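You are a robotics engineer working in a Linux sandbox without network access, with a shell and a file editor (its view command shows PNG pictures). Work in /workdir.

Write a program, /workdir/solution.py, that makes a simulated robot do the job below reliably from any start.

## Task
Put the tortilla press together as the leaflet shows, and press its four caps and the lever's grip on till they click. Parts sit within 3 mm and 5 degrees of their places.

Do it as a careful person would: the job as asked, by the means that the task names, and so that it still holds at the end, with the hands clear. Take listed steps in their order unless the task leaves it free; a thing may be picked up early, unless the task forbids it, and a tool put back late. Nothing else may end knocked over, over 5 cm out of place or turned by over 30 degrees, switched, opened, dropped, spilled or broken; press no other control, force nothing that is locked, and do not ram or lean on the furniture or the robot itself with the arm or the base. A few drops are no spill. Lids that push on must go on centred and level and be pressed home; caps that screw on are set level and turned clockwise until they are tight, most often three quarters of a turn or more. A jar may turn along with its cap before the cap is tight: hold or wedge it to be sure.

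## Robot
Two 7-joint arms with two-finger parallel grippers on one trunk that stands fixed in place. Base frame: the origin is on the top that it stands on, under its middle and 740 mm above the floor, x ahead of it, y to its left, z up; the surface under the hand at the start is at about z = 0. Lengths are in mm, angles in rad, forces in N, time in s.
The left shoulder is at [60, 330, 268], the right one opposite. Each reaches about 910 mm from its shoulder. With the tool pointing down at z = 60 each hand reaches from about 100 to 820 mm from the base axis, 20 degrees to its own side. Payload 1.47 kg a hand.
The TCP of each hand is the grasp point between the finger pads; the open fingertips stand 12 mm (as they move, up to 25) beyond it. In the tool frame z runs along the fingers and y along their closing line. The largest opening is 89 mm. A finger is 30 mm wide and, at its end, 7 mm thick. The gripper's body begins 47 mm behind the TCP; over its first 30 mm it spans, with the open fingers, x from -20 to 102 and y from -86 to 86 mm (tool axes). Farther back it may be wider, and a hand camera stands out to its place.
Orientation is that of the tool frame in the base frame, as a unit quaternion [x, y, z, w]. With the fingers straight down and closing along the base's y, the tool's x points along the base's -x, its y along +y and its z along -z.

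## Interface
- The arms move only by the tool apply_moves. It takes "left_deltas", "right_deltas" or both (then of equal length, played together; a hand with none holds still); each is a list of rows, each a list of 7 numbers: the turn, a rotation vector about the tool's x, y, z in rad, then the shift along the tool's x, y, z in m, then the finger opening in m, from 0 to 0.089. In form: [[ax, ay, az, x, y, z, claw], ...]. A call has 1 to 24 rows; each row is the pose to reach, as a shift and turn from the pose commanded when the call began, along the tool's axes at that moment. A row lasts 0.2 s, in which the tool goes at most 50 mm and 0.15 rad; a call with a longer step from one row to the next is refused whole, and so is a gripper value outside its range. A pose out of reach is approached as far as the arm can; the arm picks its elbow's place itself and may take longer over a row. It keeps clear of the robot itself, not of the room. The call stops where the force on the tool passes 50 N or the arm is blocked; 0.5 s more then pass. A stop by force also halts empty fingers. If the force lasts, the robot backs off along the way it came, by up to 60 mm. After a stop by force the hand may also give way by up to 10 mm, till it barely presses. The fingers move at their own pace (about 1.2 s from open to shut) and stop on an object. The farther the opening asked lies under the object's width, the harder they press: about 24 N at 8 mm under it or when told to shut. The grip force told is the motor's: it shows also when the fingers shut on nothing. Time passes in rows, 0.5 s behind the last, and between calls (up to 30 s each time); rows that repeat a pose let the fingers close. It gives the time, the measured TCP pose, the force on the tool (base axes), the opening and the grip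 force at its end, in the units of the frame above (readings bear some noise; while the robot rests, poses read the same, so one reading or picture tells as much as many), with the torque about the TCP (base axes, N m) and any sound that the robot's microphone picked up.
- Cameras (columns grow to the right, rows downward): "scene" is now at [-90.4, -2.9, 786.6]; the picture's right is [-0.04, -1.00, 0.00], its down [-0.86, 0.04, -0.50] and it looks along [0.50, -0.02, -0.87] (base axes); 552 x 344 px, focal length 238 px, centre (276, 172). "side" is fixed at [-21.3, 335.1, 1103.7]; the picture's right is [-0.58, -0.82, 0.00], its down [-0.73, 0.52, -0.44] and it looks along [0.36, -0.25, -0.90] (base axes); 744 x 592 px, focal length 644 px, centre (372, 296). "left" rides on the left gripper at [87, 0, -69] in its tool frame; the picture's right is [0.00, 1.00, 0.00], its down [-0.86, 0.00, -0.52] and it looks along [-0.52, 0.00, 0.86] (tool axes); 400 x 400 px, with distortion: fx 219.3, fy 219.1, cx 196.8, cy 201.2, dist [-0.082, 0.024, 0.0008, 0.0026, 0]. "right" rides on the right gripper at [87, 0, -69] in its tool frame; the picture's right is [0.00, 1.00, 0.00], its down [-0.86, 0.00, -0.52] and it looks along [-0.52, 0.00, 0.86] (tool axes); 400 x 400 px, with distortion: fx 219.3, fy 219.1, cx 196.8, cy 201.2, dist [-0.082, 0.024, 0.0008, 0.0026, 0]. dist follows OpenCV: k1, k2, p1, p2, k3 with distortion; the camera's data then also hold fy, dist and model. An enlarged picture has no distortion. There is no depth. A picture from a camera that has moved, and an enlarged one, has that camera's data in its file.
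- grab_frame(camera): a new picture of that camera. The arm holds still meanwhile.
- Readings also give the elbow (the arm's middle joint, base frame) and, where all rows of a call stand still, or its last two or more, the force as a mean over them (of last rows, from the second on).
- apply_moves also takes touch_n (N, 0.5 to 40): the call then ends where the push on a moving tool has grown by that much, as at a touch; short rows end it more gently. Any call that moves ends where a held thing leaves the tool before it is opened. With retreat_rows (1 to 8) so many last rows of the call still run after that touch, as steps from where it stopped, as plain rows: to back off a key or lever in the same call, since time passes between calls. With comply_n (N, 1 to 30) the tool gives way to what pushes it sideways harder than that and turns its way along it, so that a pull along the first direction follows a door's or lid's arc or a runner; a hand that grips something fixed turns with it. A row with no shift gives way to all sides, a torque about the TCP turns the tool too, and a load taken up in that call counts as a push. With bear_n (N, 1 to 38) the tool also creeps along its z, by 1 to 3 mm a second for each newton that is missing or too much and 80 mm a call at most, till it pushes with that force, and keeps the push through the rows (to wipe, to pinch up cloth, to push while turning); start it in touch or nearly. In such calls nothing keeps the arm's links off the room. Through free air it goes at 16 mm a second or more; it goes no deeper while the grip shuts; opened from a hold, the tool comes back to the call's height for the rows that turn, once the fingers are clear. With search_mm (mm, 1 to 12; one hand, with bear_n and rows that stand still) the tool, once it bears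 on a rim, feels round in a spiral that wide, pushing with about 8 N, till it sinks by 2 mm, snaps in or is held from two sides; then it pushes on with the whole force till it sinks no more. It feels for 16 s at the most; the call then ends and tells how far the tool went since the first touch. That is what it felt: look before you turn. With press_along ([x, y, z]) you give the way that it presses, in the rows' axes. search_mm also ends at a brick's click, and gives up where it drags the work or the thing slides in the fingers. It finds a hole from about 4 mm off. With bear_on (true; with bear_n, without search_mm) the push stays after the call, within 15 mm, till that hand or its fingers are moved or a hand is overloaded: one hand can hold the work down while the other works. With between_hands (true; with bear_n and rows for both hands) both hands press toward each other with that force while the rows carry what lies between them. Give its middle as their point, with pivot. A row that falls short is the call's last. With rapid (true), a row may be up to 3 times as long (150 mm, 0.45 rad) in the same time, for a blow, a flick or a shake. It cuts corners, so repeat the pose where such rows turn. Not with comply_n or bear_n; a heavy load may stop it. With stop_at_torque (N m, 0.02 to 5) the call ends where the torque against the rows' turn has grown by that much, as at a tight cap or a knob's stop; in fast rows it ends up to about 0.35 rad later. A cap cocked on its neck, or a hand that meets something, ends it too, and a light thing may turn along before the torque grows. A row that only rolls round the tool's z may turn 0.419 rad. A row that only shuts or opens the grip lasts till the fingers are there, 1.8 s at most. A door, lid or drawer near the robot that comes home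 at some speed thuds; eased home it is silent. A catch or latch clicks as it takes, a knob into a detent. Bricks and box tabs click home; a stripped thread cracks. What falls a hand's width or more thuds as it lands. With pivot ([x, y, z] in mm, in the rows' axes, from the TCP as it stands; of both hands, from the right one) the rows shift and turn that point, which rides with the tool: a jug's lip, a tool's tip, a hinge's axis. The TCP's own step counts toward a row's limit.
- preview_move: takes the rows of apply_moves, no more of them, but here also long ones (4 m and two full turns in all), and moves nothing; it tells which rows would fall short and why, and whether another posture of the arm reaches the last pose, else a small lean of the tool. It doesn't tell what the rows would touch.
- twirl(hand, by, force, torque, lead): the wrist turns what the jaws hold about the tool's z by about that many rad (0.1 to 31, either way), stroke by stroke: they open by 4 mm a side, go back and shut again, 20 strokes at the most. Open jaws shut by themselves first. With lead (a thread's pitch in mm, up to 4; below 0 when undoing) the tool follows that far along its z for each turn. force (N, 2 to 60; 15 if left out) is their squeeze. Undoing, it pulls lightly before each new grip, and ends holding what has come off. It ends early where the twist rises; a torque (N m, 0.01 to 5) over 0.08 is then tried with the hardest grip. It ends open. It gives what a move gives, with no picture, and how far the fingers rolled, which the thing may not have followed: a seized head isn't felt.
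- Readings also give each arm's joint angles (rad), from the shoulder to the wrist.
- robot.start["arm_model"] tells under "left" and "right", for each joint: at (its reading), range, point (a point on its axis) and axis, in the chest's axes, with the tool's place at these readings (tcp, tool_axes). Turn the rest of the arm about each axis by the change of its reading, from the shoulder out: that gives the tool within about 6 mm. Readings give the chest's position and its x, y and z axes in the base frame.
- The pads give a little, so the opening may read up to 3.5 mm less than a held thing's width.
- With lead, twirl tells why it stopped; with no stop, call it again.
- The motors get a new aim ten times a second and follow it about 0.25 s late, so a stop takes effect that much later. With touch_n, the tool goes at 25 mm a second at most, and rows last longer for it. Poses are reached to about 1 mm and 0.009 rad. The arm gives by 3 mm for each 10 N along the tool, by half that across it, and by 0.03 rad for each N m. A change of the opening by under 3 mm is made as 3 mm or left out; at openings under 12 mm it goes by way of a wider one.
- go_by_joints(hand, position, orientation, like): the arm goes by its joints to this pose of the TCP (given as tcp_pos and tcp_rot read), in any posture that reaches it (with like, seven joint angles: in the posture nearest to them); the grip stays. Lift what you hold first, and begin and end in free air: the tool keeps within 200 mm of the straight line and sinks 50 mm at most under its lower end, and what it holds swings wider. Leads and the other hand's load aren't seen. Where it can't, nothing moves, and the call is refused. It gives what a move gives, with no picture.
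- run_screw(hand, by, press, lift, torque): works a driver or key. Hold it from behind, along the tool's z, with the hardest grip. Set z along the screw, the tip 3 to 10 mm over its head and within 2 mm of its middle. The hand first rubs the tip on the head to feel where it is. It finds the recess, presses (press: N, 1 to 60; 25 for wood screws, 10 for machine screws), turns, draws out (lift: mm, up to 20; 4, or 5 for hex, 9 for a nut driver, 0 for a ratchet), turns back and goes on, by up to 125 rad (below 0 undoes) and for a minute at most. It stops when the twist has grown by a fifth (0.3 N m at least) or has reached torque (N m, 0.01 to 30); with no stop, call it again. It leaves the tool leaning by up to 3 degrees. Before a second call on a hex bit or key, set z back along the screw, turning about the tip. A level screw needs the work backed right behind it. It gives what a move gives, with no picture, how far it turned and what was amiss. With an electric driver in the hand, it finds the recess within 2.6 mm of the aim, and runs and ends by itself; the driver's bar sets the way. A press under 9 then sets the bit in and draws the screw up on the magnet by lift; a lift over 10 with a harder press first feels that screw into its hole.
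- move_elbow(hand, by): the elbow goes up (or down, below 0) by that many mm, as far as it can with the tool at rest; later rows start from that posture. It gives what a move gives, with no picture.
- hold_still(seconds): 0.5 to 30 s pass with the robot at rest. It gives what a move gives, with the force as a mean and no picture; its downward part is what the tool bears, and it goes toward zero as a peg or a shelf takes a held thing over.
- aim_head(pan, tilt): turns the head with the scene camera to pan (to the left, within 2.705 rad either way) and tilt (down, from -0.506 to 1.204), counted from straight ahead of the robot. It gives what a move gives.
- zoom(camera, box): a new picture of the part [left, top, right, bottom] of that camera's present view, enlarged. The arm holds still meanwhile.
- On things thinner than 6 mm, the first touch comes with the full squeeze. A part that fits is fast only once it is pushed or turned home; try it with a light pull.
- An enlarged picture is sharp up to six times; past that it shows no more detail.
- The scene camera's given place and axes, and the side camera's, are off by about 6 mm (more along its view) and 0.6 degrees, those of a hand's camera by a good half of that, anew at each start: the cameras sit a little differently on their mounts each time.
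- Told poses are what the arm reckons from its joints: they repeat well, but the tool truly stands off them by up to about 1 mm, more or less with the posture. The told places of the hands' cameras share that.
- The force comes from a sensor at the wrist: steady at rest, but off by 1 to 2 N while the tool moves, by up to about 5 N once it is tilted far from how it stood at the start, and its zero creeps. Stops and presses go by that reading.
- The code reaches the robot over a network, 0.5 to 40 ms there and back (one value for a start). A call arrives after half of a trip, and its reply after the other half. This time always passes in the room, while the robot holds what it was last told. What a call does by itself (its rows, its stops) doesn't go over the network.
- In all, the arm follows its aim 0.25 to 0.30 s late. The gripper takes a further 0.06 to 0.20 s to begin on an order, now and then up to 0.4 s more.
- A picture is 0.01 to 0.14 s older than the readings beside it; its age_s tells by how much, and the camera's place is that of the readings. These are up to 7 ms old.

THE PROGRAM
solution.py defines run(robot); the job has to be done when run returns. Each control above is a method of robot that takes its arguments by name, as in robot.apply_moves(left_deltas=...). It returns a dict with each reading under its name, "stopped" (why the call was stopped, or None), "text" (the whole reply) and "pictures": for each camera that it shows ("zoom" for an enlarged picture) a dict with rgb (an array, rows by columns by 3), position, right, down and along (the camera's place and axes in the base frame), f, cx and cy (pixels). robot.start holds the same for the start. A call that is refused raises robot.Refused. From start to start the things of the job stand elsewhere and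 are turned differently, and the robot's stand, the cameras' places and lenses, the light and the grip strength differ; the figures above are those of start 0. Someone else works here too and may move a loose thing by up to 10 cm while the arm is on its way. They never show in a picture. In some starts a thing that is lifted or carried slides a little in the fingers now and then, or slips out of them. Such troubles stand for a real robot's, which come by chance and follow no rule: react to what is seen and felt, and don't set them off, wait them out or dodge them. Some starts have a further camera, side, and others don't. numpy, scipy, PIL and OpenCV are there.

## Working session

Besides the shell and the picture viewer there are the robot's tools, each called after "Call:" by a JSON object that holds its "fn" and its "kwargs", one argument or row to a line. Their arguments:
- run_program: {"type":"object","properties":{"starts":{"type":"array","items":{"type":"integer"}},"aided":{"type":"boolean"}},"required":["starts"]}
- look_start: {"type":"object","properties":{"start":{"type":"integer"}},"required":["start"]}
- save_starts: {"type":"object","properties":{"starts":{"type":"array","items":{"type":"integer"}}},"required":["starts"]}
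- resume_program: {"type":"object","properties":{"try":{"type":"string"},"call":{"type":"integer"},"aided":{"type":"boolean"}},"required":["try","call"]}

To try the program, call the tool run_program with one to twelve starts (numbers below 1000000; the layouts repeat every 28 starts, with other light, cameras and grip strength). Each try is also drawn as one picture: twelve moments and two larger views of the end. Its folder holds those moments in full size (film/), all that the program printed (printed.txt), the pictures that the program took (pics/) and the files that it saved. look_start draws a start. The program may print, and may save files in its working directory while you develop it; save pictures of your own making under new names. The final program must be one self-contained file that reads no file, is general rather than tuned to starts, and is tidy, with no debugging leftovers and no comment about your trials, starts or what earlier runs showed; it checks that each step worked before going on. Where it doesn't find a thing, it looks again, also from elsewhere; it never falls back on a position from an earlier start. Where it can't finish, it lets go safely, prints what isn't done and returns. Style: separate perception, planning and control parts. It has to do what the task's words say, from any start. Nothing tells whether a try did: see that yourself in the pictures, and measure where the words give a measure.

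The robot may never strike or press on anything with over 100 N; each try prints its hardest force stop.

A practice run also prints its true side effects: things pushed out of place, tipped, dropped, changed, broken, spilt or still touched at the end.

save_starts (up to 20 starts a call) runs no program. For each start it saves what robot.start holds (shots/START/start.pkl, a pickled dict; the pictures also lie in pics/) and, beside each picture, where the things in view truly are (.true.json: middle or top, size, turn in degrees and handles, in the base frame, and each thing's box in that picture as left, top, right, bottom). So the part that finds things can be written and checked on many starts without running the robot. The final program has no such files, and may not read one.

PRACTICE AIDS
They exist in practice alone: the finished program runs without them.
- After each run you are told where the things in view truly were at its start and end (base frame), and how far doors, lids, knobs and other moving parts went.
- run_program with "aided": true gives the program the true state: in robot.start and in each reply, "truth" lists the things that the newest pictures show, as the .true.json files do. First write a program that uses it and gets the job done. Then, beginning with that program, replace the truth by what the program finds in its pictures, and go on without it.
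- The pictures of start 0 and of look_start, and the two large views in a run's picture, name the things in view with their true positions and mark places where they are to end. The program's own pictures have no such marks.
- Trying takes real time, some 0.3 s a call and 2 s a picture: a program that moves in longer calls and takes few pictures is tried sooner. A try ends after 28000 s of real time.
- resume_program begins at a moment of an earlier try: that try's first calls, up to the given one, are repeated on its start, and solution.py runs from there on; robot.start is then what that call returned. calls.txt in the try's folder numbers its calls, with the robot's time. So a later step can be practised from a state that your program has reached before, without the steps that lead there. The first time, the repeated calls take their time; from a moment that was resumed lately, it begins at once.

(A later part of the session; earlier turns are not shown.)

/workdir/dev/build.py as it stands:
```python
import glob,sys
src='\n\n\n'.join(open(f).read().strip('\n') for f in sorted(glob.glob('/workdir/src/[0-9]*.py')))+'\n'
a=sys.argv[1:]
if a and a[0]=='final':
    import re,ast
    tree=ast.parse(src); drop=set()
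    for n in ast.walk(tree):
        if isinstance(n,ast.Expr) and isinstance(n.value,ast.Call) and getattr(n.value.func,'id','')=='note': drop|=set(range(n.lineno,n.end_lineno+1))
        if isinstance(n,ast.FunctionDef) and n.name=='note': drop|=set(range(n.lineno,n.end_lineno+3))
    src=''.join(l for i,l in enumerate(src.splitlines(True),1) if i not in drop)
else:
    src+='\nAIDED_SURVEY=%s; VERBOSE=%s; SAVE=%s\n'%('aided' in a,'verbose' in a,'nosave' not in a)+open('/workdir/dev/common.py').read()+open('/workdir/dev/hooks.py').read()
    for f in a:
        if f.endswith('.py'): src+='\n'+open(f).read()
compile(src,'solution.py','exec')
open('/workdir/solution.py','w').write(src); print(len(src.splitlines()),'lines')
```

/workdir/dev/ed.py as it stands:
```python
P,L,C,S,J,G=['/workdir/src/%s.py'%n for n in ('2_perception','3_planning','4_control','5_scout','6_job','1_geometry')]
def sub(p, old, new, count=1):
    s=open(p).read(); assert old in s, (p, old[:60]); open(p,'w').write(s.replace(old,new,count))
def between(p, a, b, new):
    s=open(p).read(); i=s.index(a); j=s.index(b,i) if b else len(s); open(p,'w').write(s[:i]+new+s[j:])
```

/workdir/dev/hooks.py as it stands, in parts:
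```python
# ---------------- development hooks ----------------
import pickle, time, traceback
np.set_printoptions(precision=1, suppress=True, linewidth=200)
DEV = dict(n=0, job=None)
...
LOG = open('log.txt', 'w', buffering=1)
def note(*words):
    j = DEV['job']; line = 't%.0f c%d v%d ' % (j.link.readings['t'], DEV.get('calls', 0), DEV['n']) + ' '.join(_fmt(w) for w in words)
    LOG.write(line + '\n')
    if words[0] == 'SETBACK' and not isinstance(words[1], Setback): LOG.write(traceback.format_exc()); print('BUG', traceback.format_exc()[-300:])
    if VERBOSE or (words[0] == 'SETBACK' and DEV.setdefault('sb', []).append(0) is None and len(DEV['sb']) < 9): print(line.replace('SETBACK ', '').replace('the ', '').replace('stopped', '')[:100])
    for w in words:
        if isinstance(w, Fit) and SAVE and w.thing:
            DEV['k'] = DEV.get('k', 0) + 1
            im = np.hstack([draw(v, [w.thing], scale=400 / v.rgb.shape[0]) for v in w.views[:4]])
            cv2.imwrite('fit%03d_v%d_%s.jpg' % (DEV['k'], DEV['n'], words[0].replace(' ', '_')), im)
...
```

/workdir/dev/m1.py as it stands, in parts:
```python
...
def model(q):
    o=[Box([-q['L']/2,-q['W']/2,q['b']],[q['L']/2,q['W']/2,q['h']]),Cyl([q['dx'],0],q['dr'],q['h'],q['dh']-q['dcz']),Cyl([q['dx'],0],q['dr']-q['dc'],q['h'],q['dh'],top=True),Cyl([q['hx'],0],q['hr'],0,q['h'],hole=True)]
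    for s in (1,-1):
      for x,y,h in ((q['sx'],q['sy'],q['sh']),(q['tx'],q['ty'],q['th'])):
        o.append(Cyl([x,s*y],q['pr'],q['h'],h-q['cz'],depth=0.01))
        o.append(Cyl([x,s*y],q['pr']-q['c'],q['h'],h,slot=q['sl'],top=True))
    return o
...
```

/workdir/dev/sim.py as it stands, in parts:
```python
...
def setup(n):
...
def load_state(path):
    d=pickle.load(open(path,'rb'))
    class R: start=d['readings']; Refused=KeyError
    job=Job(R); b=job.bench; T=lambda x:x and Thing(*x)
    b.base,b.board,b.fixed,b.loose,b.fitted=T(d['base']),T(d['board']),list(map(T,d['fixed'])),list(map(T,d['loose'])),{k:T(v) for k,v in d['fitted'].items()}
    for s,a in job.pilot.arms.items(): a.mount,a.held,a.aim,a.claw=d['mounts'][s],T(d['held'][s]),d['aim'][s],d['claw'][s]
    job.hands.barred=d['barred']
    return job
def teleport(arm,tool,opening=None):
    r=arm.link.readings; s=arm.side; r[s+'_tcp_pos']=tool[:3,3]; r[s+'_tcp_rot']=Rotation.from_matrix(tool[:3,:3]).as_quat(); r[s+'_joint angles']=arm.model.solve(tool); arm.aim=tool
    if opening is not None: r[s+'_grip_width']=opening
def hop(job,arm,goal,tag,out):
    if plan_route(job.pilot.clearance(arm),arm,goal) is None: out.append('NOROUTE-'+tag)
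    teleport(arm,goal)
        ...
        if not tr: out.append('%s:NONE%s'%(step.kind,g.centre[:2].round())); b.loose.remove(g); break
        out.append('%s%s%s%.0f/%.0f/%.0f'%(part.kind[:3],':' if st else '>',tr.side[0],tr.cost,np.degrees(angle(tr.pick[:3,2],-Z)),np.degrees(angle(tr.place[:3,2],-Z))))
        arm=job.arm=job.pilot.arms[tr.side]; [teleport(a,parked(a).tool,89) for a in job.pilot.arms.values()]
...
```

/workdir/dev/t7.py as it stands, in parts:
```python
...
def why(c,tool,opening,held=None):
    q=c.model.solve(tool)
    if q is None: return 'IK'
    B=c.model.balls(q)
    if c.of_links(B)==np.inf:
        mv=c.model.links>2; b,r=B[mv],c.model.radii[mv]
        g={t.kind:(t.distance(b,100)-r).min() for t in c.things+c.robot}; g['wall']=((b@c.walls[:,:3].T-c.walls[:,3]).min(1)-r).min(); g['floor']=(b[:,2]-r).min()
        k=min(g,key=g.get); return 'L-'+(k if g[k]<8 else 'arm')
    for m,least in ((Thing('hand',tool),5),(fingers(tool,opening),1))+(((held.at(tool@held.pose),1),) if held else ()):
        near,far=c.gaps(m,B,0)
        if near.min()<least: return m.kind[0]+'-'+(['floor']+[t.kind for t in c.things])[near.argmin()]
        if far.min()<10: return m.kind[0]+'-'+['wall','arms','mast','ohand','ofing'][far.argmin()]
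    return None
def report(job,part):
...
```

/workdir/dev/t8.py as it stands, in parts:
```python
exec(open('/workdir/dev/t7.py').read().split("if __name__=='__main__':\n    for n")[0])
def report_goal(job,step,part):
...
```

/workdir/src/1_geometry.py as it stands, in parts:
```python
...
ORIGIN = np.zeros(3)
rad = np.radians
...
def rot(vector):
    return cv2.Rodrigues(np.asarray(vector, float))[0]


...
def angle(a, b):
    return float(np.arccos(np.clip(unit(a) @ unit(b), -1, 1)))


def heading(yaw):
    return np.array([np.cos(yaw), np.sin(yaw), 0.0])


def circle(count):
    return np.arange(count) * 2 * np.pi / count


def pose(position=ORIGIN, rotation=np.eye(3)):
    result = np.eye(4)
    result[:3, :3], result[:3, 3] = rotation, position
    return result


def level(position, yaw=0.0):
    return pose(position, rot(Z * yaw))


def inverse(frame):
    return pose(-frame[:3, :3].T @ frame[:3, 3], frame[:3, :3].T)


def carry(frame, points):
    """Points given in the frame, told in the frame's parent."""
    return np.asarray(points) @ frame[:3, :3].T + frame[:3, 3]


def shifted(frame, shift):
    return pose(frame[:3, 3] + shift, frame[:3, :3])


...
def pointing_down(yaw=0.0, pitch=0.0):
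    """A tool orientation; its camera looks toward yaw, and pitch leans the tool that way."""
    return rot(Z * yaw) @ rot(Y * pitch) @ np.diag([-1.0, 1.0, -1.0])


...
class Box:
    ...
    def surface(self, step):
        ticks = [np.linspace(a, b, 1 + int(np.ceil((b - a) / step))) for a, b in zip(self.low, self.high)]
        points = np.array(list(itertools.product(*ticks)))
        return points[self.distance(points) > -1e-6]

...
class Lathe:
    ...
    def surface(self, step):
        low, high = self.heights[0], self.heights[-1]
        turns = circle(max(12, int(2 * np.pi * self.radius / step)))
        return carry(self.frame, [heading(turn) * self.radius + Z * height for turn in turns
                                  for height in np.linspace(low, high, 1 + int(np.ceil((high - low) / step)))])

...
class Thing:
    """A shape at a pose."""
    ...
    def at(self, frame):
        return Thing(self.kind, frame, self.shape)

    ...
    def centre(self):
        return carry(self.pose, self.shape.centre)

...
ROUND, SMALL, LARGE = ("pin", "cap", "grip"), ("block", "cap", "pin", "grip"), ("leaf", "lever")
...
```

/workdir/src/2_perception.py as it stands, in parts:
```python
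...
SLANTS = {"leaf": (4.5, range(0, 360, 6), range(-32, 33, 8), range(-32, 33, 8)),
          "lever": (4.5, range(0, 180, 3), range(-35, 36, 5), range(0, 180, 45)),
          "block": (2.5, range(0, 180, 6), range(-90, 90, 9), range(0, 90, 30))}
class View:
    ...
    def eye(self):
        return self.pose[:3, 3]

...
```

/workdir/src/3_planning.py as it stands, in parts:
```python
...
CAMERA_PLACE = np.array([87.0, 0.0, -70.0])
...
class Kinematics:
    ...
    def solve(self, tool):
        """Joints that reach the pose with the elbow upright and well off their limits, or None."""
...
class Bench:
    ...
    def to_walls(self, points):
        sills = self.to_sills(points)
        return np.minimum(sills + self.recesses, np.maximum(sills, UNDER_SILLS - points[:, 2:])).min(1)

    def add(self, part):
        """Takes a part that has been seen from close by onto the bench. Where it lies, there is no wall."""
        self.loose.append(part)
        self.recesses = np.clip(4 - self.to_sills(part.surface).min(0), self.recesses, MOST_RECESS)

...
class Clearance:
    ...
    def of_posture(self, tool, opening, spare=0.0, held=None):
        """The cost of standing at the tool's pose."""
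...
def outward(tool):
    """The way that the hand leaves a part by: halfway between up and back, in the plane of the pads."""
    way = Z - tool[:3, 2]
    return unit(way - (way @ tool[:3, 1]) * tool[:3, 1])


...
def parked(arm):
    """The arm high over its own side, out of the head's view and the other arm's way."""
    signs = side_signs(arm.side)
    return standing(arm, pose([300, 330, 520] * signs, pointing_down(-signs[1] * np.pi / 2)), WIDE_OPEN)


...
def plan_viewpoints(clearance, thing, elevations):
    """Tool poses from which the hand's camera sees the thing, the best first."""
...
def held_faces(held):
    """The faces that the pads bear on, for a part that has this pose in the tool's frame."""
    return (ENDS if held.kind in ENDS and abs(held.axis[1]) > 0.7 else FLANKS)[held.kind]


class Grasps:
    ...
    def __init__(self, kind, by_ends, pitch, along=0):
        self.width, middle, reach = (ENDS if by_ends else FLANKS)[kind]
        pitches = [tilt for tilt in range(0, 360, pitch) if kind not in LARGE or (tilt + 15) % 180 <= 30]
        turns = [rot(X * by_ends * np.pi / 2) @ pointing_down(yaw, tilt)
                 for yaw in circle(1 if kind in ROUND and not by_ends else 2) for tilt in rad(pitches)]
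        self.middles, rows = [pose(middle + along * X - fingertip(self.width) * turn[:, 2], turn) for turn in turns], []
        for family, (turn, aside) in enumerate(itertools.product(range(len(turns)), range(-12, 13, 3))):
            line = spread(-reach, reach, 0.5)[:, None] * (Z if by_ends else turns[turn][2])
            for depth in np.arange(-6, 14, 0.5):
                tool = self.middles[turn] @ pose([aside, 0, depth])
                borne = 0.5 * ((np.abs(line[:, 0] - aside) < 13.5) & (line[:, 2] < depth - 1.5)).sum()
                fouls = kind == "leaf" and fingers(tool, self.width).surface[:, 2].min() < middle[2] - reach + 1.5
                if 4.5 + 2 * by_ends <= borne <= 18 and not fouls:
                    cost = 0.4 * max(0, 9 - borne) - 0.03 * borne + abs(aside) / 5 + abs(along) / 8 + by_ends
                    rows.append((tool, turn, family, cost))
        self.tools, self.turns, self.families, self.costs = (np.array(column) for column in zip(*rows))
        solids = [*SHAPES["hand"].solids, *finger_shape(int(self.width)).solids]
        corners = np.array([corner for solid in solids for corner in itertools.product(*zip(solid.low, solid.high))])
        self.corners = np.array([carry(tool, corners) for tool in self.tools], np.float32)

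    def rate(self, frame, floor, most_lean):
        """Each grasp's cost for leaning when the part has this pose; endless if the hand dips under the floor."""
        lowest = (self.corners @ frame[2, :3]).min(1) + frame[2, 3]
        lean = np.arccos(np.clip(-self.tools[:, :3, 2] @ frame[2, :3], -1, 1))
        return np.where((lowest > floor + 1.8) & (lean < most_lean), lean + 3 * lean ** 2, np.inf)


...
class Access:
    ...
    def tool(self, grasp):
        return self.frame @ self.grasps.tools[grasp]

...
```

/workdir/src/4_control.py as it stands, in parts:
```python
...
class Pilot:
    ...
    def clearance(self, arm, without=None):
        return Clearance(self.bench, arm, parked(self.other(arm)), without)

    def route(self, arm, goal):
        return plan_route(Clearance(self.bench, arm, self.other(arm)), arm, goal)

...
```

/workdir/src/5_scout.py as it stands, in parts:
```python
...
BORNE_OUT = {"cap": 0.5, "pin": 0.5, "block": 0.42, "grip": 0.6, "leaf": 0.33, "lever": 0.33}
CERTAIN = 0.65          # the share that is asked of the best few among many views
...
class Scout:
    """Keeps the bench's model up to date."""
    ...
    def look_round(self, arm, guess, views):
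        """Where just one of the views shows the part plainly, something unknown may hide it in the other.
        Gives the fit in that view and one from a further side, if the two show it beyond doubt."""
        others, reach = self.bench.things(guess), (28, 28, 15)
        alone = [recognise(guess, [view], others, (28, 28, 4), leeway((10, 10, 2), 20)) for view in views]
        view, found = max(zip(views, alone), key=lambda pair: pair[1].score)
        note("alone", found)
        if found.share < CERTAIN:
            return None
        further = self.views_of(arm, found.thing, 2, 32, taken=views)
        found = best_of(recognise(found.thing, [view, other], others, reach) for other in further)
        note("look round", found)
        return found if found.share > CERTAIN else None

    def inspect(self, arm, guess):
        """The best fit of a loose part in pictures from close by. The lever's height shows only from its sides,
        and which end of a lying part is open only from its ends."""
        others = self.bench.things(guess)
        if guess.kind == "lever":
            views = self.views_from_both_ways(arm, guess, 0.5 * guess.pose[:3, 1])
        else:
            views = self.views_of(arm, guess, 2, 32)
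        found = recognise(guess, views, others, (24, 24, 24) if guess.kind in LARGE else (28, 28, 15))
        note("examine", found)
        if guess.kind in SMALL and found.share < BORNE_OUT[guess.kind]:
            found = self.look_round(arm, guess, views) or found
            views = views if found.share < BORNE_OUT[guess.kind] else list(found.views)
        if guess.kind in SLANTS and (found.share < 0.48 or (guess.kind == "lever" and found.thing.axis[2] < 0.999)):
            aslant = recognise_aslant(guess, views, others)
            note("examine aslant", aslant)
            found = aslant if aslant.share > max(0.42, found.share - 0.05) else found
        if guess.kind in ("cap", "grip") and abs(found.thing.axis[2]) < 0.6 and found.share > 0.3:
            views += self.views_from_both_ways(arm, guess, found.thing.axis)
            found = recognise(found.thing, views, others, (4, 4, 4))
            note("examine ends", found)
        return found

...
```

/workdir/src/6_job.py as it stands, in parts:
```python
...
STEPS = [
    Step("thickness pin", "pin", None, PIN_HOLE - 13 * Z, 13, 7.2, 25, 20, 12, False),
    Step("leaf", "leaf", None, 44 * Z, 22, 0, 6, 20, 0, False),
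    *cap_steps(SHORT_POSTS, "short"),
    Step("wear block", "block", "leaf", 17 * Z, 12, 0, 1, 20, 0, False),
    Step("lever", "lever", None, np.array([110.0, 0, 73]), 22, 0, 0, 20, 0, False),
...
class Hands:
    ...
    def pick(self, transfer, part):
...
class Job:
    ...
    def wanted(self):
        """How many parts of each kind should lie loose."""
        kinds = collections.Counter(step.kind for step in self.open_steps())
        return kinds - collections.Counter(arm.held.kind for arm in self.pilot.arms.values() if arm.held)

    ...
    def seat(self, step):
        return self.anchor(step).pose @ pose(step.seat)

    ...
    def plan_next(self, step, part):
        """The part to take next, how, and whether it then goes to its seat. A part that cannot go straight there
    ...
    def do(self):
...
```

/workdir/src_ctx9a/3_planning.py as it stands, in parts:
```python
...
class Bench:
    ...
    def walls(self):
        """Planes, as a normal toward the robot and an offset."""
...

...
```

```bash
cd /workdir && cat > /tmp/e2.py <<'E'
exec(open('/workdir/dev/ed.py').read())
between(S,'''        if guess.kind in SMALL and found.share < BORNE_OUT[guess.kind]:''','''        if guess.kind in SLANTS''','''        if guess.kind in SMALL and found.share < BORNE_OUT[guess.kind]:
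            found, views = self.look_round(arm, guess, views) or (found, views)
''')
sub(S,'''        Gives the fit in that view and one from a further side, if the two show it beyond doubt."""''','''        Gives the fit in that view and one from a further side, and the two views, if they show it beyond doubt."""''')
sub(S,'return found if found.share > CERTAIN else None','return (found, list(found.views)) if found.share > CERTAIN else None')
sub('/workdir/dev/t7.py',"((b@c.walls[:,:3].T-c.walls[:,3]).min(1)-r).min()","(c.to_walls(b)-r).min()")
sub('/workdir/dev/t7.py',"['floor']+","['floor','wall']+")
sub('/workdir/dev/t7.py',"['wall','arms',","['arms',")
E
python /tmp/e2.py; cat > dev/r1.py <<'E'
# reach of lying parts at odd places: r1.py LAYOUT kind x,y,axisyaw ...   (y or x given as w+N / f+N = from board)
exec(open('/workdir/dev/t7.py').read().split("if __na"+"me__")[0])
import resource
def lying(kind,x,y,yaw):
    t=Thing(kind,level(ORIGIN,rad(yaw))@pose(ORIGIN,rot(Y*np.pi/2))); t=t.at(shifted(t.pose,np.array([x,y,0])-t.centre))
    return t.at(shifted(t.pose,-Z*t.surface[:,2].min()))
n,kind=int(sys.argv[1]),sys.argv[2]
for a in sys.argv[3:]:
    job=setup(n); b=job.bench; step=[s for s in STEPS if s.kind==kind][0]
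    for s in STEPS[:STEPS.index(step)]:
        b.loose.remove([t for t in b.loose if t.kind==s.kind][0]); b.fitted[s.name]=Thing(s.kind,inverse(b.base.pose)@job.seat(s))
    b.loose.remove([t for t in b.loose if t.kind==kind][0])
    x,y,yaw=eval(a,dict(w=b.board.centre[1],f=b.board.centre[0])); g=lying(kind,x,y,yaw); b.add(g); t0=time.time(); out=[]
    [teleport(a,parked(a).tool,89) for a in job.pilot.arms.values()]
    for arm in job.pilot.arms.values(): out.append('v%d'%len(plan_viewpoints(job.pilot.clearance(arm,g),g,(66,48))))
    part,tr,st=job.plan_next(step,g)
    if tr:
        out.append('%s%s%s%.0f/%.0f/%.0f'%(part.kind[:3],':' if st else '>',tr.side[0],tr.cost,np.degrees(angle(tr.pick[:3,2],-Z)),np.degrees(angle(tr.place[:3,2],-Z))))
        arm=job.pilot.arms[tr.side]; teleport(arm,arm.aim,tr.opening); hop(job,arm,shifted(tr.pick,55*outward(tr.pick)),'pick',out)
        b.loose.remove(part); arm.held=part.at(inverse(tr.pick)@tr.part.pose); teleport(arm,shifted(tr.pick,40*outward(tr.pick)),held_faces(arm.held).width)
        hop(job,arm,shifted(tr.place,Z*30),'place',out)
    else: out.append('NONE')
    print(n,kind,round(x),round(y),yaw,b.recesses.round(),*out,'%.0fs %dMB'%(time.time()-t0,resource.getrusage(0).ru_maxrss/1024),flush=True)
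    if not tr and os.environ.get('WHY'): report(job,g)
E
export OMP_NUM_THREADS=1 OPENBLAS_NUM_THREADS=1
(timeout 560 python dev/r1.py 14 grip 509,-555,10 509,w-660,0 350,w-660,10 650,w-660,0 f+340,-200,90 > /tmp/a.txt 2>&1 &  timeout 560 python dev/r1.py 5 pin 509,w-670,10 300,w-670,170 f+370,-200,80 > /tmp/b.txt 2>&1; wait); cat /tmp/a.txt /tmp/b.txt
```

```text
Traceback (most recent call last):
  File "/workdir/dev/r1.py", line 2, in <module>
    exec(open('/workdir/dev/t7.py').read().split("if __na"+"me__")[0])
    ~~~~^^^^^^^^^^^^^^^^^^^^^^^^^^^^^^^^^^^^^^^^^^^^^^^^^^^^^^^^^^^^^^
  File "<string>", line 1
    exec(open('/workdir/dev/sim.py').read().split("
                                                  ^
SyntaxError: unterminated string literal (detected at line 1)
Traceback (most recent call last):
  File "/workdir/dev/r1.py", line 2, in <module>
    exec(open('/workdir/dev/t7.py').read().split("if __na"+"me__")[0])
    ~~~~^^^^^^^^^^^^^^^^^^^^^^^^^^^^^^^^^^^^^^^^^^^^^^^^^^^^^^^^^^^^^^
  File "<string>", line 1
    exec(open('/workdir/dev/sim.py').read().split("
                                                  ^
SyntaxError: unterminated string literal (detected at line 1)
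```

```bash
cd /workdir && sed -i "s/split(\"if __na\"+\"me__\")\[0\])/rsplit(\"if __na\"+\"me__\",1)[0])/" dev/r1.py; export OMP_NUM_THREADS=1 OPENBLAS_NUM_THREADS=1
(WHY=1 timeout 560 python dev/r1.py 14 grip 509,-555,10 509,w-660,0 350,w-660,10 650,w-660,0 f+340,-200,90 > /tmp/a.txt 2>&1 &  WHY=1 timeout 560 python dev/r1.py 5 pin 509,w-670,10 300,w-670,170 f+370,-200,80 > /tmp/b.txt 2>&1; wait); cut -c1-250 /tmp/a.txt /tmp/b.txt
```

```text
14 grip 509 -555 10 [50.  0.] v0 v4 gri>r4/30/15 8s 171MB
14 grip 509 -568 0 [60.  0.] v0 v4 gri>r4/30/15 8s 171MB
14 grip 350 -568 10 [63.  0.] v0 v4 gri>r5/30/15 7s 171MB
14 grip 650 -568 0 [60.  0.] v0 v1 NONE 79s 355MB
left [('IK@0', 48)] OK []
right [('L-wall@0', 28), ('IK@0', 20)] OK []
left [('IK@0', 256)] OK []
right [('L-wall@0', 216), ('IK@0', 40)] OK []
14 grip 692 -200 90 [ 0. 15.] v1 v4 gri>r5/30/15 8s 355MB
5 pin 509 -778 10 [62.  0.] v0 v3 NONE 49s 347MB
left [('IK@0', 44)] OK []
right [('L-wall@0', 33), ('IK@0', 11)] OK []
left [('IK@0', 240)] OK []
right [('L-wall@0', 80), ('h-wall@0', 72), ('IK@0', 64), ('f-wall@0', 23), ('h-floor@0', 1)] OK []
5 pin 300 -778 170 [62.  0.] v0 v2 NONE 44s 350MB
left [('IK@0', 44)] OK []
right [('L-wall@0', 44)] OK []
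left [('IK@0', 240)] OK []
right [('L-wall@0', 128), ('h-wall@0', 72), ('IK@0', 24), ('f-wall@0', 16)] OK []
5 pin 722 -200 80 [ 0. 39.] v0 v4 NONE 46s 354MB
left [('IK@0', 44)] OK []
right [('L-wall@0', 31), ('IK@0', 13)] OK []
left [('IK@0', 208), ('h-wall@0', 16), ('f-wall@0', 15), ('h-floor@0', 1)] OK []
right [('IK@0', 120), ('h-wall@0', 64), ('L-wall@0', 48), ('f-wall@0', 8)] OK []
```

```bash
cd /workdir && cat > /tmp/e3.py <<'E'
exec(open('/workdir/dev/ed.py').read())
sub(L,'self.corners = np.array([carry(tool, corners) for tool in self.tools], np.float32)','self.corners = np.array([corners @ turn.T for turn in turns])')
sub(L,'lowest = (self.corners @ frame[2, :3]).min(1) + frame[2, 3]','lowest = (self.corners @ frame[2, :3]).min(1)[self.turns] + self.tools[:, :, 3] @ frame[2]')
E
python /tmp/e3.py; export OMP_NUM_THREADS=1 OPENBLAS_NUM_THREADS=1
(timeout 570 python dev/r1.py 14 grip 509,-555,10 93,0,90 66,-45,40 66,45,140 142,-330,90 118,-272,135 118,-388,45  > /tmp/a.txt 2>&1 &  timeout 570 python dev/r1.py 5 grip 142,330,90 118,272,45 60,-248,0 60,-170,0 150,-560,30 f+178,w+200,90 300,w+540,0 600,-600,40 > /tmp/b.txt 2>&1; wait); cut -c1-250 /tmp/a.txt /tmp/b.txt
```

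```text
14 grip 509 -555 10 [50.  0.] v0 v4 gri>r4/30/15 5s 94MB
14 grip 93 0 90 [0. 0.] v11 v9 gri>r4/30/15 5s 99MB
14 grip 66 -45 40 [0. 0.] v5 v4 gri>l6/30/15 6s 103MB
14 grip 66 45 140 [0. 0.] v10 v4 gri>r6/30/15 6s 103MB
14 grip 142 -330 90 [0. 0.] v6 v8 NONE 63s 154MB
14 grip 118 -272 135 [0. 0.] v4 v2 NONE 57s 154MB
14 grip 118 -388 45 [0. 0.] v1 v4 NONE 44s 154MB
5 grip 142 330 90 [0. 0.] v13 v6 NONE 62s 153MB
5 grip 118 272 45 [0. 0.] v10 v4 NONE 59s 154MB
5 grip 60 -248 0 [0. 0.] v2 v13 NONE 40s 156MB
5 grip 60 -170 0 [0. 0.] v2 v18 gri:l8/60/30 1s 156MB
5 grip 150 -560 30 [0. 0.] v0 v34 gri:r12/62/30 2s 156MB
5 grip 530 92 90 [0. 0.] v28 v29 NONE 252s 156MB
5 grip 300 432 0 [0. 0.] v41 v5 gri:l13/62/30 2s 156MB
5 grip 600 -600 40 [0. 0.] v0 v14 gri>r14/27/60 3s 156MB
```

```bash
cd /workdir; export OMP_NUM_THREADS=1 OPENBLAS_NUM_THREADS=1
(WHY=1 timeout 570 python dev/r1.py 14 grip 142,-330,90 118,-272,135  > /tmp/a.txt 2>&1 &  WHY=1 timeout 570 python dev/r1.py 5 grip 160,330,90 135,255,45 > /tmp/b.txt 2>&1; wait); cut -c1-220 /tmp/a.txt /tmp/b.txt
```

```text
14 grip 142 -330 90 [0. 0.] v6 v8 NONE 59s 154MB
left [('IK@0', 28), ('L-arm@0', 14), ('L-mast@0', 3), ('h-arms@0', 2), ('h-floor@0', 1)] OK []
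right [('IK@0', 37), ('h-arms@0', 5), ('L-wall@0', 4), ('h-floor@0', 2)] OK []
left [('L-arm@0', 96), ('L-mast@0', 88), ('h-arms@0', 24), ('IK@0', 24), ('f-arms@0', 16), ('h-floor@0', 8)] OK []
right [('IK@0', 240), ('h-floor@0', 8), ('f-arms@0', 8)] OK []
14 grip 118 -272 135 [0. 0.] v4 v2 NONE 53s 154MB
left [('IK@0', 20), ('L-mast@0', 17), ('L-arm@0', 10), ('h-arms@0', 1)] OK []
right [('IK@0', 37), ('h-arms@0', 6), ('h-floor@0', 3), ('L-mast@0', 1), ('L-wall@0', 1)] OK []
left [('L-arm@0', 112), ('IK@0', 56), ('L-mast@0', 32), ('h-stands@0', 29), ('h-arms@0', 24), ('h-board@0', 3)] OK []
right [('IK@0', 240), ('h-stands@0', 16)] OK []
5 grip 160 330 90 [0. 0.] v14 v6 gri>r4/23/0 4s 95MB
5 grip 135 255 45 [0. 0.] v14 v7 gri>r4/30/15 3s 99MB
```

```bash
cd /workdir && python - <<'E'
exec(open('/workdir/dev/ed.py').read())
H='/workdir/dev/hooks.py'
sub(H,"    LOG.write(line + '\\n')\n","    LOG.write(line + '\\n')\n    mb = resource.getrusage(0).ru_maxrss // 1024\n    if mb > DEV.get('mb', 0) + 25: DEV['mb'] = mb; LOG.write('MEM %d MB\\n' % mb)\n")
sub(H,"import pickle, time, traceback","import pickle, time, traceback, resource")
E
cat > dev/x10.py <<'E'
# practice only: resumes with the first DONE steps taken as fitted, and runs UPTO steps
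def main(job):
    for s in STEPS[:DONE]:
        job.bench.fitted[s.name]=Thing(s.kind,(job.bench.fitted[s.anchor].pose if s.anchor else np.eye(4))@pose(s.seat))
    del STEPS[UPTO:]
    _col=Scout.survey
    def survey(self,wanted,hints):
        if UPTO<2:
            for k,n in dict(cap=4,grip=1,block=1,leaf=1,lever=1).items(): wanted[k]=n
        return _col(self,wanted,hints)
    Scout.survey=survey
    job.do(); note('END', job.faults, 'cpu', time.process_time())
E
echo "DONE,UPTO=0,1" > /tmp/k.py; python dev/build.py dev/x10.py /tmp/k.py
```

```text
2365 lines
```

Call:
{"fn": "resume_program", "kwargs": {
  "try": "038_start205",
  "call": 160,
  "aided": true
}}

```text
start 205: the program ran to its end; ended at 742 s after 334 calls; force stops 0; side effects: none; picture: runs/039_start205/film.png
truly, at the start (base frame, mm): press base middle [365.0, -54.0, 61.0], turned -90.0 degrees; thickness pin middle [257.0, -348.0, 14.0], turned -36.0 degrees; press leaf middle [377.0, 185.0, 31.0], turned 0.0 degrees; wear block middle [444.0, -361.0, 19.0], turned -104.0 degrees; press lever middle [361.0, -253.0, 36.0], turned 0.0 degrees; post cap middle [210.0, -15.0, 19.0], turned 143.0 degrees; post cap middle [139.0, -4.0, 7.0], turned -17.0 degrees; post cap middle [133.0, -62.0, 7.0], turned 13.0 degrees; post cap middle [239.0, -79.0, 19.0], turned -14.0 degrees; lever grip middle [544.0, -119.0, 15.0], turned -92.0 degrees; press board middle [345.0, -41.0, 14.0], turned -90.0 degrees; leaflet middle [629.0, 237.0, 133.0], turned -92.0 degrees
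truly, at the end (base frame, mm): press base middle [365.0, -53.0, 61.0], turned -90.0 degrees; thickness pin middle [364.0, -136.0, 43.0], turned 33.0 degrees; press leaf middle [377.0, 185.0, 31.0], turned 0.0 degrees; wear block middle [322.0, -401.0, 11.0], turned 45.0 degrees; press lever middle [361.0, -253.0, 36.0], turned 0.0 degrees; post cap middle [210.0, -15.0, 19.0], turned 143.0 degrees; post cap middle [139.0, -4.0, 7.0], turned -17.0 degrees; post cap middle [133.0, -62.0, 7.0], turned 13.0 degrees; post cap middle [239.0, -79.0, 19.0], turned -14.0 degrees; lever grip middle [544.0, -119.0, 15.0], turned -92.0 degrees
t548 c199 v37 fingers did not get hold of pin
The press is put together.
```

```bash
cd /workdir && cat dev/lg.sh; bash dev/lg.sh 039_start205 320 800 150 | tail -62; grep MEM runs/039_start205/log.txt | tr '\n' ' '; echo "DONE,UPTO=8,9" > /tmp/k.py; python dev/build.py dev/x10.py /tmp/k.py
```

```text
#!/bin/bash
# lg.sh RUN T0 T1 [width]
awk -v a=$2 -v b=$3 '{t=substr($1,2)+0} /^t[0-9]/ && t>=a && t<=b' /workdir/runs/$1/log.txt | grep -vE " (bear|furniture|head|anchor) " | sed -E 's/ +/ /g; s/\[ /[/g; s/ yaw [-0-9.]+ tilt 0\.[0-9]@[-0-9]+/ up/; s/stopped//g' | cut -c1-${4:-150}
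t378 c90 v20 look round [pin c[433.7 -359.2 7.3] yaw -3.3 tilt 89.7@-93 sh 0.72 sc 106]
t378 c90 v20 spot [grip c[542. -119.6 17.8] yaw 87.8 tilt 90.4@-4 sh 0.71 sc 86]
t390 c97 v22 examine [grip c[543.9 -118.9 15.4] yaw 178.7 tilt 90.3@-3 sh 0.83 sc 182]
t402 c103 v24 examine ends [grip c[543.6 -118.8 15.7] yaw 89.7 tilt 90.5@-3 sh 0.82 sc 364]
t412 c112 v26 examine [pin c[433.8 -359.4 8.1] yaw -3.3 tilt 89.1@-93 sh 0.56 sc 54]
t420 c119 v28 examine [block c[452.4 -361.8 19.3] yaw 87.1 tilt 12.7@-94 sh 0.83 sc 273]
t420 c119 v28 plan block c[452.4 -361.8 19.3] yaw 87.1 tilt 12.7@-94 cost 4.6 right pick [452.8 -351.4 42.7] lean 17 place [311.2 -411.7 31.3] lean 30
t440 c127 v29 before pick [block c[452. -361.5 19.3] yaw 87.1 tilt 12.7@-94 sh 0.94 sc 108] [-0.4 0.3 0. ]
t445 c130 v29 picked 22.10 [0.3 -0.2 -0.2][0. 0.1 0. ]
t461 c138 v30 hold [block c[322.6 -401.2 40.9] up sh 0.95 sc 56] [-0.2 0.2 0.2][-0.1 -0.1 0.6]
t465 c140 v30 lowered True 0.53 [0.6 0.2 0.7]
t468 c142 v30 STEP thickness pin
t482 c155 v32 examine [pin c[433.3 -359.4 8.2] yaw -3.9 tilt 89.6@-94 sh 0.76 sc 114]
t482 c155 v32 plan pin c[433.3 -359.4 8.2] yaw -3.9 tilt 89.6@-94 cost 13.0 right pick [432.1 -376.4 30.9] lean 40 place [481.8 -399.4 30.7] lean 50 o
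t495 c163 v33 before pick [pin c[432.5 -359.5 8.2] yaw 86.1 tilt 89.6@-94 sh 0.82 sc 57] [-0.8 -0. 0. ]
t500 c166 v33 picked 15.70 [-0.2 0.6 -0.7][-0.1 -0. 0.1]
t514 c174 v34 hold [pin c[482. -421.1 44.4] up sh 0.84 sc 30] [-0.1 0.2 -0. ][0.1 -0.1 0.1]
t519 c176 v34 lowered True 0.02 [1.3 1. 0.8]
t521 c178 v34 STEP thickness pin
t533 c188 v36 examine [pin c[481.9 -421.4 14. ] up sh 0.87 sc 133]
t533 c188 v36 plan pin c[481.9 -421.4 14. ] up cost 3.1 right pick [481.8 -421.4 45.5] lean 0 place [363.7 -136. 81.6] lean 0 open 32 True
t542 c196 v37 before pick [pin c[482. -421. 14.] up sh 0.87 sc 63] [0.2 0.3 -0. ]
t544 c197 v37 ! apply_moves None {'heard': 'thud'}
t548 c199 v37 picked 6.10 [0.6 -0.2 -0.4][0. -0. 0.1]
t548 c199 v37 SETBACK the fingers did not get hold of the pin
t548 c199 v37 STEP thickness pin
t555 c211 v37 follow base [base c[364.3 -53.5 62.9] up sh 0.69 sc 1405] [-0. 0. 0.]
t555 c211 v37 large [leaf c[378. 185.7 30.5] up sh 0.52 sc 593]
t555 c211 v37 large [lever c[360.3 -253.5 36.3] up sh 0.73 sc 617]
t555 c211 v37 spot [block c[321. -401.5 10.6] yaw 47.6 tilt 3.1@-151 sh 0.82 sc 150]
t555 c211 v37 spot [cap c[132.6 -61.3 6.8] yaw -0.0 tilt 2.9@-89 sh 0.83 sc 73]
t555 c211 v37 spot [cap c[138.7 -3.2 6.7] yaw 0.0 tilt 3.1@-72 sh 0.81 sc 69]
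t555 c211 v37 spot [cap c[209.5 -14.8 17.9] yaw -0.0 tilt 3.4@-22 sh 0.70 sc 47]
t555 c211 v37 spot [cap c[239.4 -79.3 17.8] yaw 0.0 tilt 1.8@-49 sh 0.82 sc 66]
t555 c211 v37 spot [pin c[482.9 -480. 13.5] yaw 5.6 tilt 89.4@-84 sh 0.49 sc 16]
t577 c221 v39 examine [pin c[488.3 -482.8 8.4] yaw 5.2 tilt 90.1@-85 sh 0.76 sc 106]
t577 c221 v39 spot [grip c[541.9 -119.6 17.8] yaw 178.1 tilt 90.5@-4 sh 0.72 sc 87]
t588 c230 v41 examine [pin c[488.5 -483.3 8.3] yaw 5.0 tilt 89.7@-85 sh 0.69 sc 91]
t588 c230 v41 plan pin c[488.5 -483.3 8.3] yaw 5.0 tilt 89.7@-85 cost -0.4 right pick [489. -489.1 29.3] lean 0 place [482.3 -368. 29. ] lean 0 open 3
t601 c238 v42 before pick [pin c[488.9 -482.6 8.3] yaw -85.0 tilt 89.7@-85 sh 0.77 sc 62] [0.4 0.7 -0. ]
t607 c241 v42 picked 15.70 [0.5 -0.1 0.6][0.1 -0.1 -0.1]
t618 c249 v43 hold [pin c[482.9 -361.8 37.3] yaw -51.6 tilt 89.9@-90 sh 0.80 sc 46] [-0.1 0.3 -0. ][-0. -0. 0.1]
t623 c251 v43 lowered True 0.83 [0.5 0.2 0.1]
t626 c253 v43 STEP thickness pin
t638 c266 v45 examine [pin c[482.9 -361.8 8. ] yaw -77.8 tilt 89.6@-90 sh 0.72 sc 107]
t638 c266 v45 plan pin c[482.9 -361.8 8. ] yaw -77.8 tilt 89.6@-90 cost 13.1 right pick [482.9 -378.8 30.8] lean 40 place [481.7 -419.4 30.7] lean 50 
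t652 c274 v46 before pick [pin c[482.2 -361.3 8. ] yaw 90.1 tilt 89.6@-90 sh 0.84 sc 60] [-0.7 0.5 0. ]
t657 c277 v46 picked 15.70 [0.7 -0.5 0.1][0. -0.1 0.1]
t673 c285 v47 hold [pin c[481.6 -442.9 43. ] yaw 89.8 tilt 2.8@93 sh 0.92 sc 35] [0.1 0.2 0.6][0.1 2.8 0.1]
t677 c287 v47 lowered True 0.66 [1.3 0.9 0.5]
t680 c289 v47 STEP thickness pin
t692 c299 v49 examine [pin c[481.5 -442.6 13.9] up sh 0.89 sc 138]
t692 c299 v49 plan pin c[481.5 -442.6 13.9] up cost 2.8 right pick [481.4 -442.7 45.4] lean 0 place [363.7 -136. 81.6] lean 0 open 32 True
t701 c307 v50 before pick [pin c[481.5 -442.5 13.9] up sh 0.86 sc 63] [0. 0.1 -0. ]
t707 c310 v50 picked 15.70 [0.1 -0.3 -0.7][-0.1 -0.1 -0. ]
t719 c318 v51 hold [pin c[363.9 -136.6 71. ] up sh 0.80 sc 35] [-0.1 0.1 -0.1][0.1 0.3 -0. ]
t723 c320 v51 lowered True 4.60 [0.6 -0.1 0.2]
t724 c321 v51 lowered True 4.50 [0.4 0.3 0.5]
t728 c324 v51 STEP thickness pin
t736 c332 v53 examine [pin c[363.8 -136.4 42.6] up sh 0.83 sc 108]
t736 c332 v53 check [base c[364.4 -53.5 62.8] up sh 0.66 sc 226] 0.41 -0.28 0.05 True [0.4 0.1 -0.3]
t742 c334 v53 END {} cpu 95.58
MEM 83 MB MEM 224 MB MEM 298 MB MEM 327 MB MEM 382 MB 2365 lines
```

Call:
{"fn": "resume_program", "kwargs": {
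  "try": "038_start210",
  "call": 570,
  "aided": true
}}

```text
start 210: the program ran to its end; ended at 4306 s after 1887 calls; force stops 0; side effects: none; picture: runs/040_start210/film.png
truly, at the start (base frame, mm): press base middle [423.0, 47.0, 61.0], turned 169.0 degrees; thickness pin middle [298.0, -227.0, 14.0], turned -78.0 degrees; press leaf middle [383.0, 318.0, 31.0], turned 0.0 degrees; wear block middle [475.0, -270.0, 11.0], turned -68.0 degrees; press lever middle [369.0, -120.0, 36.0], turned 0.0 degrees; post cap middle [206.0, 99.0, 19.0], turned 103.0 degrees; post cap middle [218.0, 278.0, 19.0], turned 109.0 degrees; post cap middle [137.0, -215.0, 7.0], turned -46.0 degrees; post cap middle [181.0, -145.0, 14.0], turned 169.0 degrees; lever grip middle [378.0, -248.0, 16.0], turned 179.0 degrees; press board middle [352.0, 92.0, 14.0], turned -90.0 degrees; leaflet middle [622.0, 382.0, 133.0], turned -90.0 degrees
truly, at the end (base frame, mm): press base middle [423.0, 47.0, 61.0], turned 169.0 degrees; thickness pin middle [342.0, 64.0, 43.0], turned 112.0 degrees; press leaf middle [435.0, 45.0, 65.0], turned 168.0 degrees; wear block middle [427.0, 46.0, 74.0], turned -11.0 degrees; press lever middle [434.0, 45.0, 101.0], turned 168.0 degrees; post cap middle [519.0, -13.0, 76.0], turned -88.0 degrees; post cap middle [535.0, 65.0, 76.0], turned -13.0 degrees; post cap middle [324.0, 97.0, 108.0], turned -124.0 degrees; post cap middle [312.0, 38.0, 108.0], turned -173.0 degrees; lever grip middle [509.0, -555.0, 16.0], turned -168.0 degrees
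truly, parts that move: brown carton right top flap turns from 90 (shut) to 0 (open) degrees: -0 at the start, -0 to -0 on the way, -0 at the end; brown carton right wall turns from 90 (shut) to 0 (open) degrees: 2 at the start, 2 to 2 on the way, 2 at the end; brown carton back top flap turns from 90 (shut) to 0 (open) degrees: 0 at the start, 0 to 0 on the way, 0 at the end; brown carton back wall turns from 90 (shut) to 0 (open) degrees: 178 at the start, 178 to 178 on the way, 178 at the end; brown carton right bottom flap turns from 90 (shut) to 0 (open) degrees: -0 at the start, -0 to -0 on the way, -0 at the end
t1415 c233 v62 grip is not to be seen where it seemed to be
t1671 c365 v96 there is no way to take grip
t1741 c386 v100 grip is not to be seen where it seemed to be
t1988 c541 v139 grip is not to be seen where it seemed to be
t2302 c721 v185 there is no way to take grip
t2359 c742 v189 grip is not to be seen where it seemed to be
t2634 c911 v234 grip is not to be seen where it seemed to be
t2928 c1096 v285 grip is not to be seen where it seemed to be
Not done: grip (there is no way to take the grip)
```

```bash
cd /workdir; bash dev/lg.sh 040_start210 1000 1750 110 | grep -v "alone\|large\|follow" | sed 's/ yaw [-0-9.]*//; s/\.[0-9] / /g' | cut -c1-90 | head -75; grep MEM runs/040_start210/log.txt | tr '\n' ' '
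```

```text
t1002 c0 v0 STEP grip
t1038 c26 v6 calibrate [base c[423 46 62.6] up sh 0.52 sc 1049] [0 2 6.8][-0 0 0. ] [0.52,
t1063 c45 v12 calibrate [base c[423 46 62.4] up sh 0.60 sc 1548] [0 -0 1.8][-0 0 -0.4] [0.
t1067 c54 v12 spot [grip c[505 -553 17.9] tilt 86.8@103 sh 0.84 sc 75]
t1082 c58 v13 spot [grip c[150 324 18. ] tilt 74.1@107 sh 0.34 sc -16]
t1082 c58 v13 spot [grip c[155 -325 18. ] tilt 77.8@-116 sh 0.35 sc -13]
t1082 c58 v13 spot [grip c[193 506 18. ] tilt 112.4@-179 sh 0.60 sc 52]
t1091 c64 v15 examine [grip c[221 481 1.4] tilt 122.7@0 sh 0.32 sc -37]
t1104 c70 v17 examine ends [grip c[216 470 -3.2] tilt 90.2@90 sh 0.26 sc -80]
t1104 c70 v17 spot [grip c[193 503 18.1] tilt 112.4@-179 sh 0.59 sc 49]
t1112 c76 v19 examine [grip c[223 466 16.7] tilt 112.8@-1 sh 0.47 sc 26]
t1124 c82 v21 examine ends [grip c[227 456 25.3] tilt 109.9@0 sh 0.30 sc -45]
t1160 c106 v27 spot [grip c[542 267 18. ] tilt 86.1@180 sh 0.34 sc -11]
t1187 c126 v32 spot [grip c[300 -592 18. ] tilt 54.5@-91 sh 0.38 sc -4]
t1192 c129 v33 spot [grip c[587 -603 18. ] tilt 90.1@174 sh 0.53 sc 32]
t1197 c130 v33 spot [grip c[687 -589 18. ] tilt 46.6@-90 sh 0.47 sc 16]
t1202 c133 v34 spot [grip c[740 -147 18. ] tilt 53.7@1 sh 0.61 sc 41]
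t1234 c144 v36 spot [grip c[741 -248 18. ] tilt 89.9@118 sh 0.54 sc 37]
t1266 c161 v40 spot [grip c[48 -0 28. ] tilt 33.9@-22 sh 0.65 sc 15]
t1274 c169 v42 examine [grip c[33 -8. 13.1] tilt 135.7@-14 sh 0.48 sc 36]
t1274 c169 v42 spot [grip c[12 32. 22. ] tilt 97.3@96 sh 0.77 sc 15]
t1296 c176 v44 examine [grip c[-1 12 41. ] tilt 64.7@-90 sh 0.42 sc 7]
t1314 c182 v46 examine ends [grip c[2 13 43.1] tilt 64.5@-90 sh 0.25 sc -105]
t1314 c182 v46 spot [grip c[62 -0. 118. ] tilt 118.8@91 sh 0.52 sc 10]
t1325 c189 v48 examine [grip c[84 5 90.6] tilt 123.7@-0 sh 0.47 sc 31]
t1332 c195 v50 examine ends [grip c[84 9. 90.4] tilt 123.7@-0 sh 0.43 sc 27]
t1341 c199 v51 spot [grip c[27 27. 29. ] tilt 88.8@-99 sh 0.67 sc 40]
t1347 c205 v53 examine [grip c[38 19 20.9] tilt 52.1@84 sh 0.33 sc -24]
t1347 c205 v53 spot [grip c[22 -29 28. ] tilt 89.9@101 sh 0.79 sc 57]
t1359 c212 v55 examine [grip c[-1 -15 15.1] tilt 44.0@-41 sh 0.31 sc -31]
t1367 c215 v56 spot [grip c[537 61 81. ] tilt 162.2@-119 sh 0.36 sc -12]
t1367 c215 v56 spot [grip c[526 -31. 59. ] tilt 83.2@168 sh 0.72 sc 62]
t1375 c221 v58 examine [grip c[517 -11 68.5] tilt 19.6@-57 sh 0.63 sc 54]
t1404 c227 v60 examine [grip c[519. -15 66.5] tilt 17.0@87 sh 0.55 sc 30]
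t1415 c233 v62 look round [grip c[517 -11 68.6] tilt 16.8@-60 sh 0.62 sc 51]
t1415 c233 v62 SETBACK the grip is not to be seen where it seemed to be
t1415 c233 v62 STEP grip
t1422 c242 v62 spot [grip c[155 326 18. ] tilt 76.0@112 sh 0.35 sc -12]
t1422 c242 v62 spot [grip c[176. -342 18. ] tilt 81.1@-144 sh 0.29 sc -20]
t1422 c242 v62 spot [grip c[193 518 18. ] tilt 112.6@-179 sh 0.60 sc 50]
t1432 c248 v64 examine [grip c[220 488 -1.1] tilt 122.7@0 sh 0.34 sc -29]
t1444 c254 v66 examine ends [grip c[220 486 -2.1] tilt 53.8@180 sh 0.22 sc -109]
t1455 c260 v68 examine [grip c[530 19 121.1] tilt 74.0@78 sh 0.35 sc -18]
t1468 c266 v70 examine ends [grip c[527 15 125. ] tilt 90.2@-12 sh 0.29 sc -74]
t1516 c298 v78 spot [grip c[548. 182 18. ] tilt 106.5@1 sh 0.43 sc 6]
t1516 c298 v78 spot [grip c[552 307 17.8] tilt 98.8@-7 sh 0.43 sc 5]
t1545 c310 v81 spot [grip c[283 -587 18. ] tilt 93.2@25 sh 0.29 sc -18]
t1545 c310 v81 spot [grip c[408 -574 18. ] tilt 90.4@39 sh 0.51 sc 27]
t1562 c318 v83 spot [grip c[617 -590 18. ] tilt 71.4@119 sh 0.27 sc -20]
t1610 c345 v90 spot [grip c[492 22 81. ] tilt 100.4@-100 sh 0.66 sc 23]
t1624 c352 v92 examine [grip c[519 -10 70.1] tilt 31.6@-101 sh 0.55 sc 31]
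t1634 c358 v94 look round [grip c[519 -11 69.2] tilt 21.9@-99 sh 0.67 sc 58]
t1671 c365 v96 examine [grip c[517 -14 68.7] tilt 15.3@33 sh 0.63 sc 59]
t1671 c365 v96 slow plan 537.02
t1671 c365 v96 plan None None False
t1671 c365 v96 SETBACK there is no way to take the grip
t1671 c365 v96 STEP grip
t1731 c380 v98 examine [grip c[518 -10 65.9] tilt 11.9@-84 sh 0.56 sc 31]
t1741 c386 v100 look round [grip c[518 -11 67.8] tilt 14.6@-88 sh 0.60 sc 50]
t1741 c386 v100 SETBACK the grip is not to be seen where it seemed to be
t1741 c386 v100 STEP grip
t1748 c395 v100 spot [grip c[186. -354 18. ] tilt 98.1@-153 sh 0.34 sc -15]
t1748 c395 v100 spot [grip c[150 325. 18. ] tilt 73.8@106 sh 0.33 sc -17]
MEM 83 MB MEM 223 MB MEM 286 MB MEM 337 MB MEM 367 MB 
```

```bash
cd /workdir && sed -n '55,60p' runs/040_start210/replies.txt | cut -c1-200; cat > /tmp/v.py <<'E'
exec(open('/workdir/dev/t7.py').read().rsplit("if __na"+"me__",1)[0])
job=load_state(sorted(glob.glob('/workdir/runs/040_start210/state*.pkl'))[0]); b=job.bench; b.loose=[]
g=Thing('grip',level(ORIGIN,rad(103))@pose(ORIGIN,rot(Y*np.pi/2))); g=g.at(shifted(g.pose,[505,-553,17]-g.centre))
arm=job.pilot.arms['right']; [teleport(a,parked(a).tool,89) for a in job.pilot.arms.values()]
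c=job.pilot.clearance(arm,g)
for o in plan_viewpoints(c,g,(66,48)):
    r=job.pilot.route(arm,o.tool); print(round(o.cost,1),o.ray,o.tool[:3,3],r is not None, arm.model.solve(o.tool))
for el in (75,66,48,35):
  out=[]
  for az in circle(24):
    if np.sin(az)>0.3: continue
    ray=heading(az)*np.cos(rad(el))-Z*np.sin(rad(el)); eye,turn=g.centre-211*ray,pointing_down(az,rad(el-69)); tool=pose(eye-turn@CAMERA_PLACE,turn)
    out.append('%.0f:%s'%(np.degrees(az),why(c,tool,89) or ('ok' if c.of_posture(tool,89,12)<np.inf else 'spare')))
  print(el,*out)
E
python /tmp/v.py
```

```text
55 go_by_joints t: 1077.1 | left_tcp_pos: [300.2, 330.2, 519.9] | left_tcp_rot: [0.707, 0.708, -0.001, 0.001] | left_force: [-0.3, -0.4, 0.0] | left_ft_torque: [0.05, -0.04, -0.01] | left_grip_width: 
56 hold_still t: 1078.1 | left_tcp_pos: [300.2, 330.2, 519.9] | left_tcp_rot: [0.707, 0.708, -0.001, 0.001] | left_force: [-0.5, -0.4, 0.1] | left_mean force: [-0.39, -0.41, 0.02] | left_ft_torque: [0
57 zoom 5.04 times; it has an f, cx and cy of its own
58 go_by_joints t: 1082.4 | left_tcp_pos: [300.2, 330.2, 519.9] | left_tcp_rot: [0.707, 0.708, -0.001, 0.001] | left_force: [-0.4, -0.5, 0.0] | left_ft_torque: [0.07, -0.05, -0.01] | left_grip_width: 
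59 go_by_joints t: 1087.4 | left_tcp_pos: [193.8, 502.1, 145.9] | left_tcp_rot: [0.706, 0.708, -0.019, 0.018] | left_force: [-0.5, -0.4, 0.0] | left_ft_torque: [0.05, -0.07, 0.0] | left_grip_width: 88
60 hold_still t: 1088.4 | left_tcp_pos: [193.8, 502.1, 145.8] | left_tcp_rot: [0.706, 0.708, -0.019, 0.017] | left_force: [-0.4, -0.3, 0.1] | left_mean force: [-0.42, -0.28, 0.17] | left_ft_torque: [0
1.6 [-0.   -0.67 -0.74] [ 505.   -464.58  199.1 ] True [-0.14 -0.02  0.    2.19 -0.45  0.96 -1.46]
75 0:L-wall 15:L-wall 165:L-wall 180:L-wall 195:L-wall 210:L-wall 225:L-wall 240:L-wall 255:L-wall 270:L-wall 285:L-wall 300:L-wall 315:IK 330:IK 345:IK
66 0:L-wall 15:L-wall 165:L-wall 180:L-wall 195:L-wall 210:L-wall 225:L-wall 240:L-wall 255:L-wall 270:L-wall 285:L-wall 300:L-wall 315:L-wall 330:IK 345:IK
48 0:L-wall 15:L-wall 165:L-wall 180:L-wall 195:L-wall 210:L-wall 225:L-wall 240:h-wall 255:h-wall 270:h-wall 285:h-wall 300:h-wall 315:L-wall 330:IK 345:L-wall
35 0:L-wall 15:L-wall 165:L-wall 180:L-wall 195:L-wall 210:L-wall 225:L-wall 240:f-wall 255:spare 270:ok 285:spare 300:f-wall 315:h-wall 330:L-wall 345:L-wall
```

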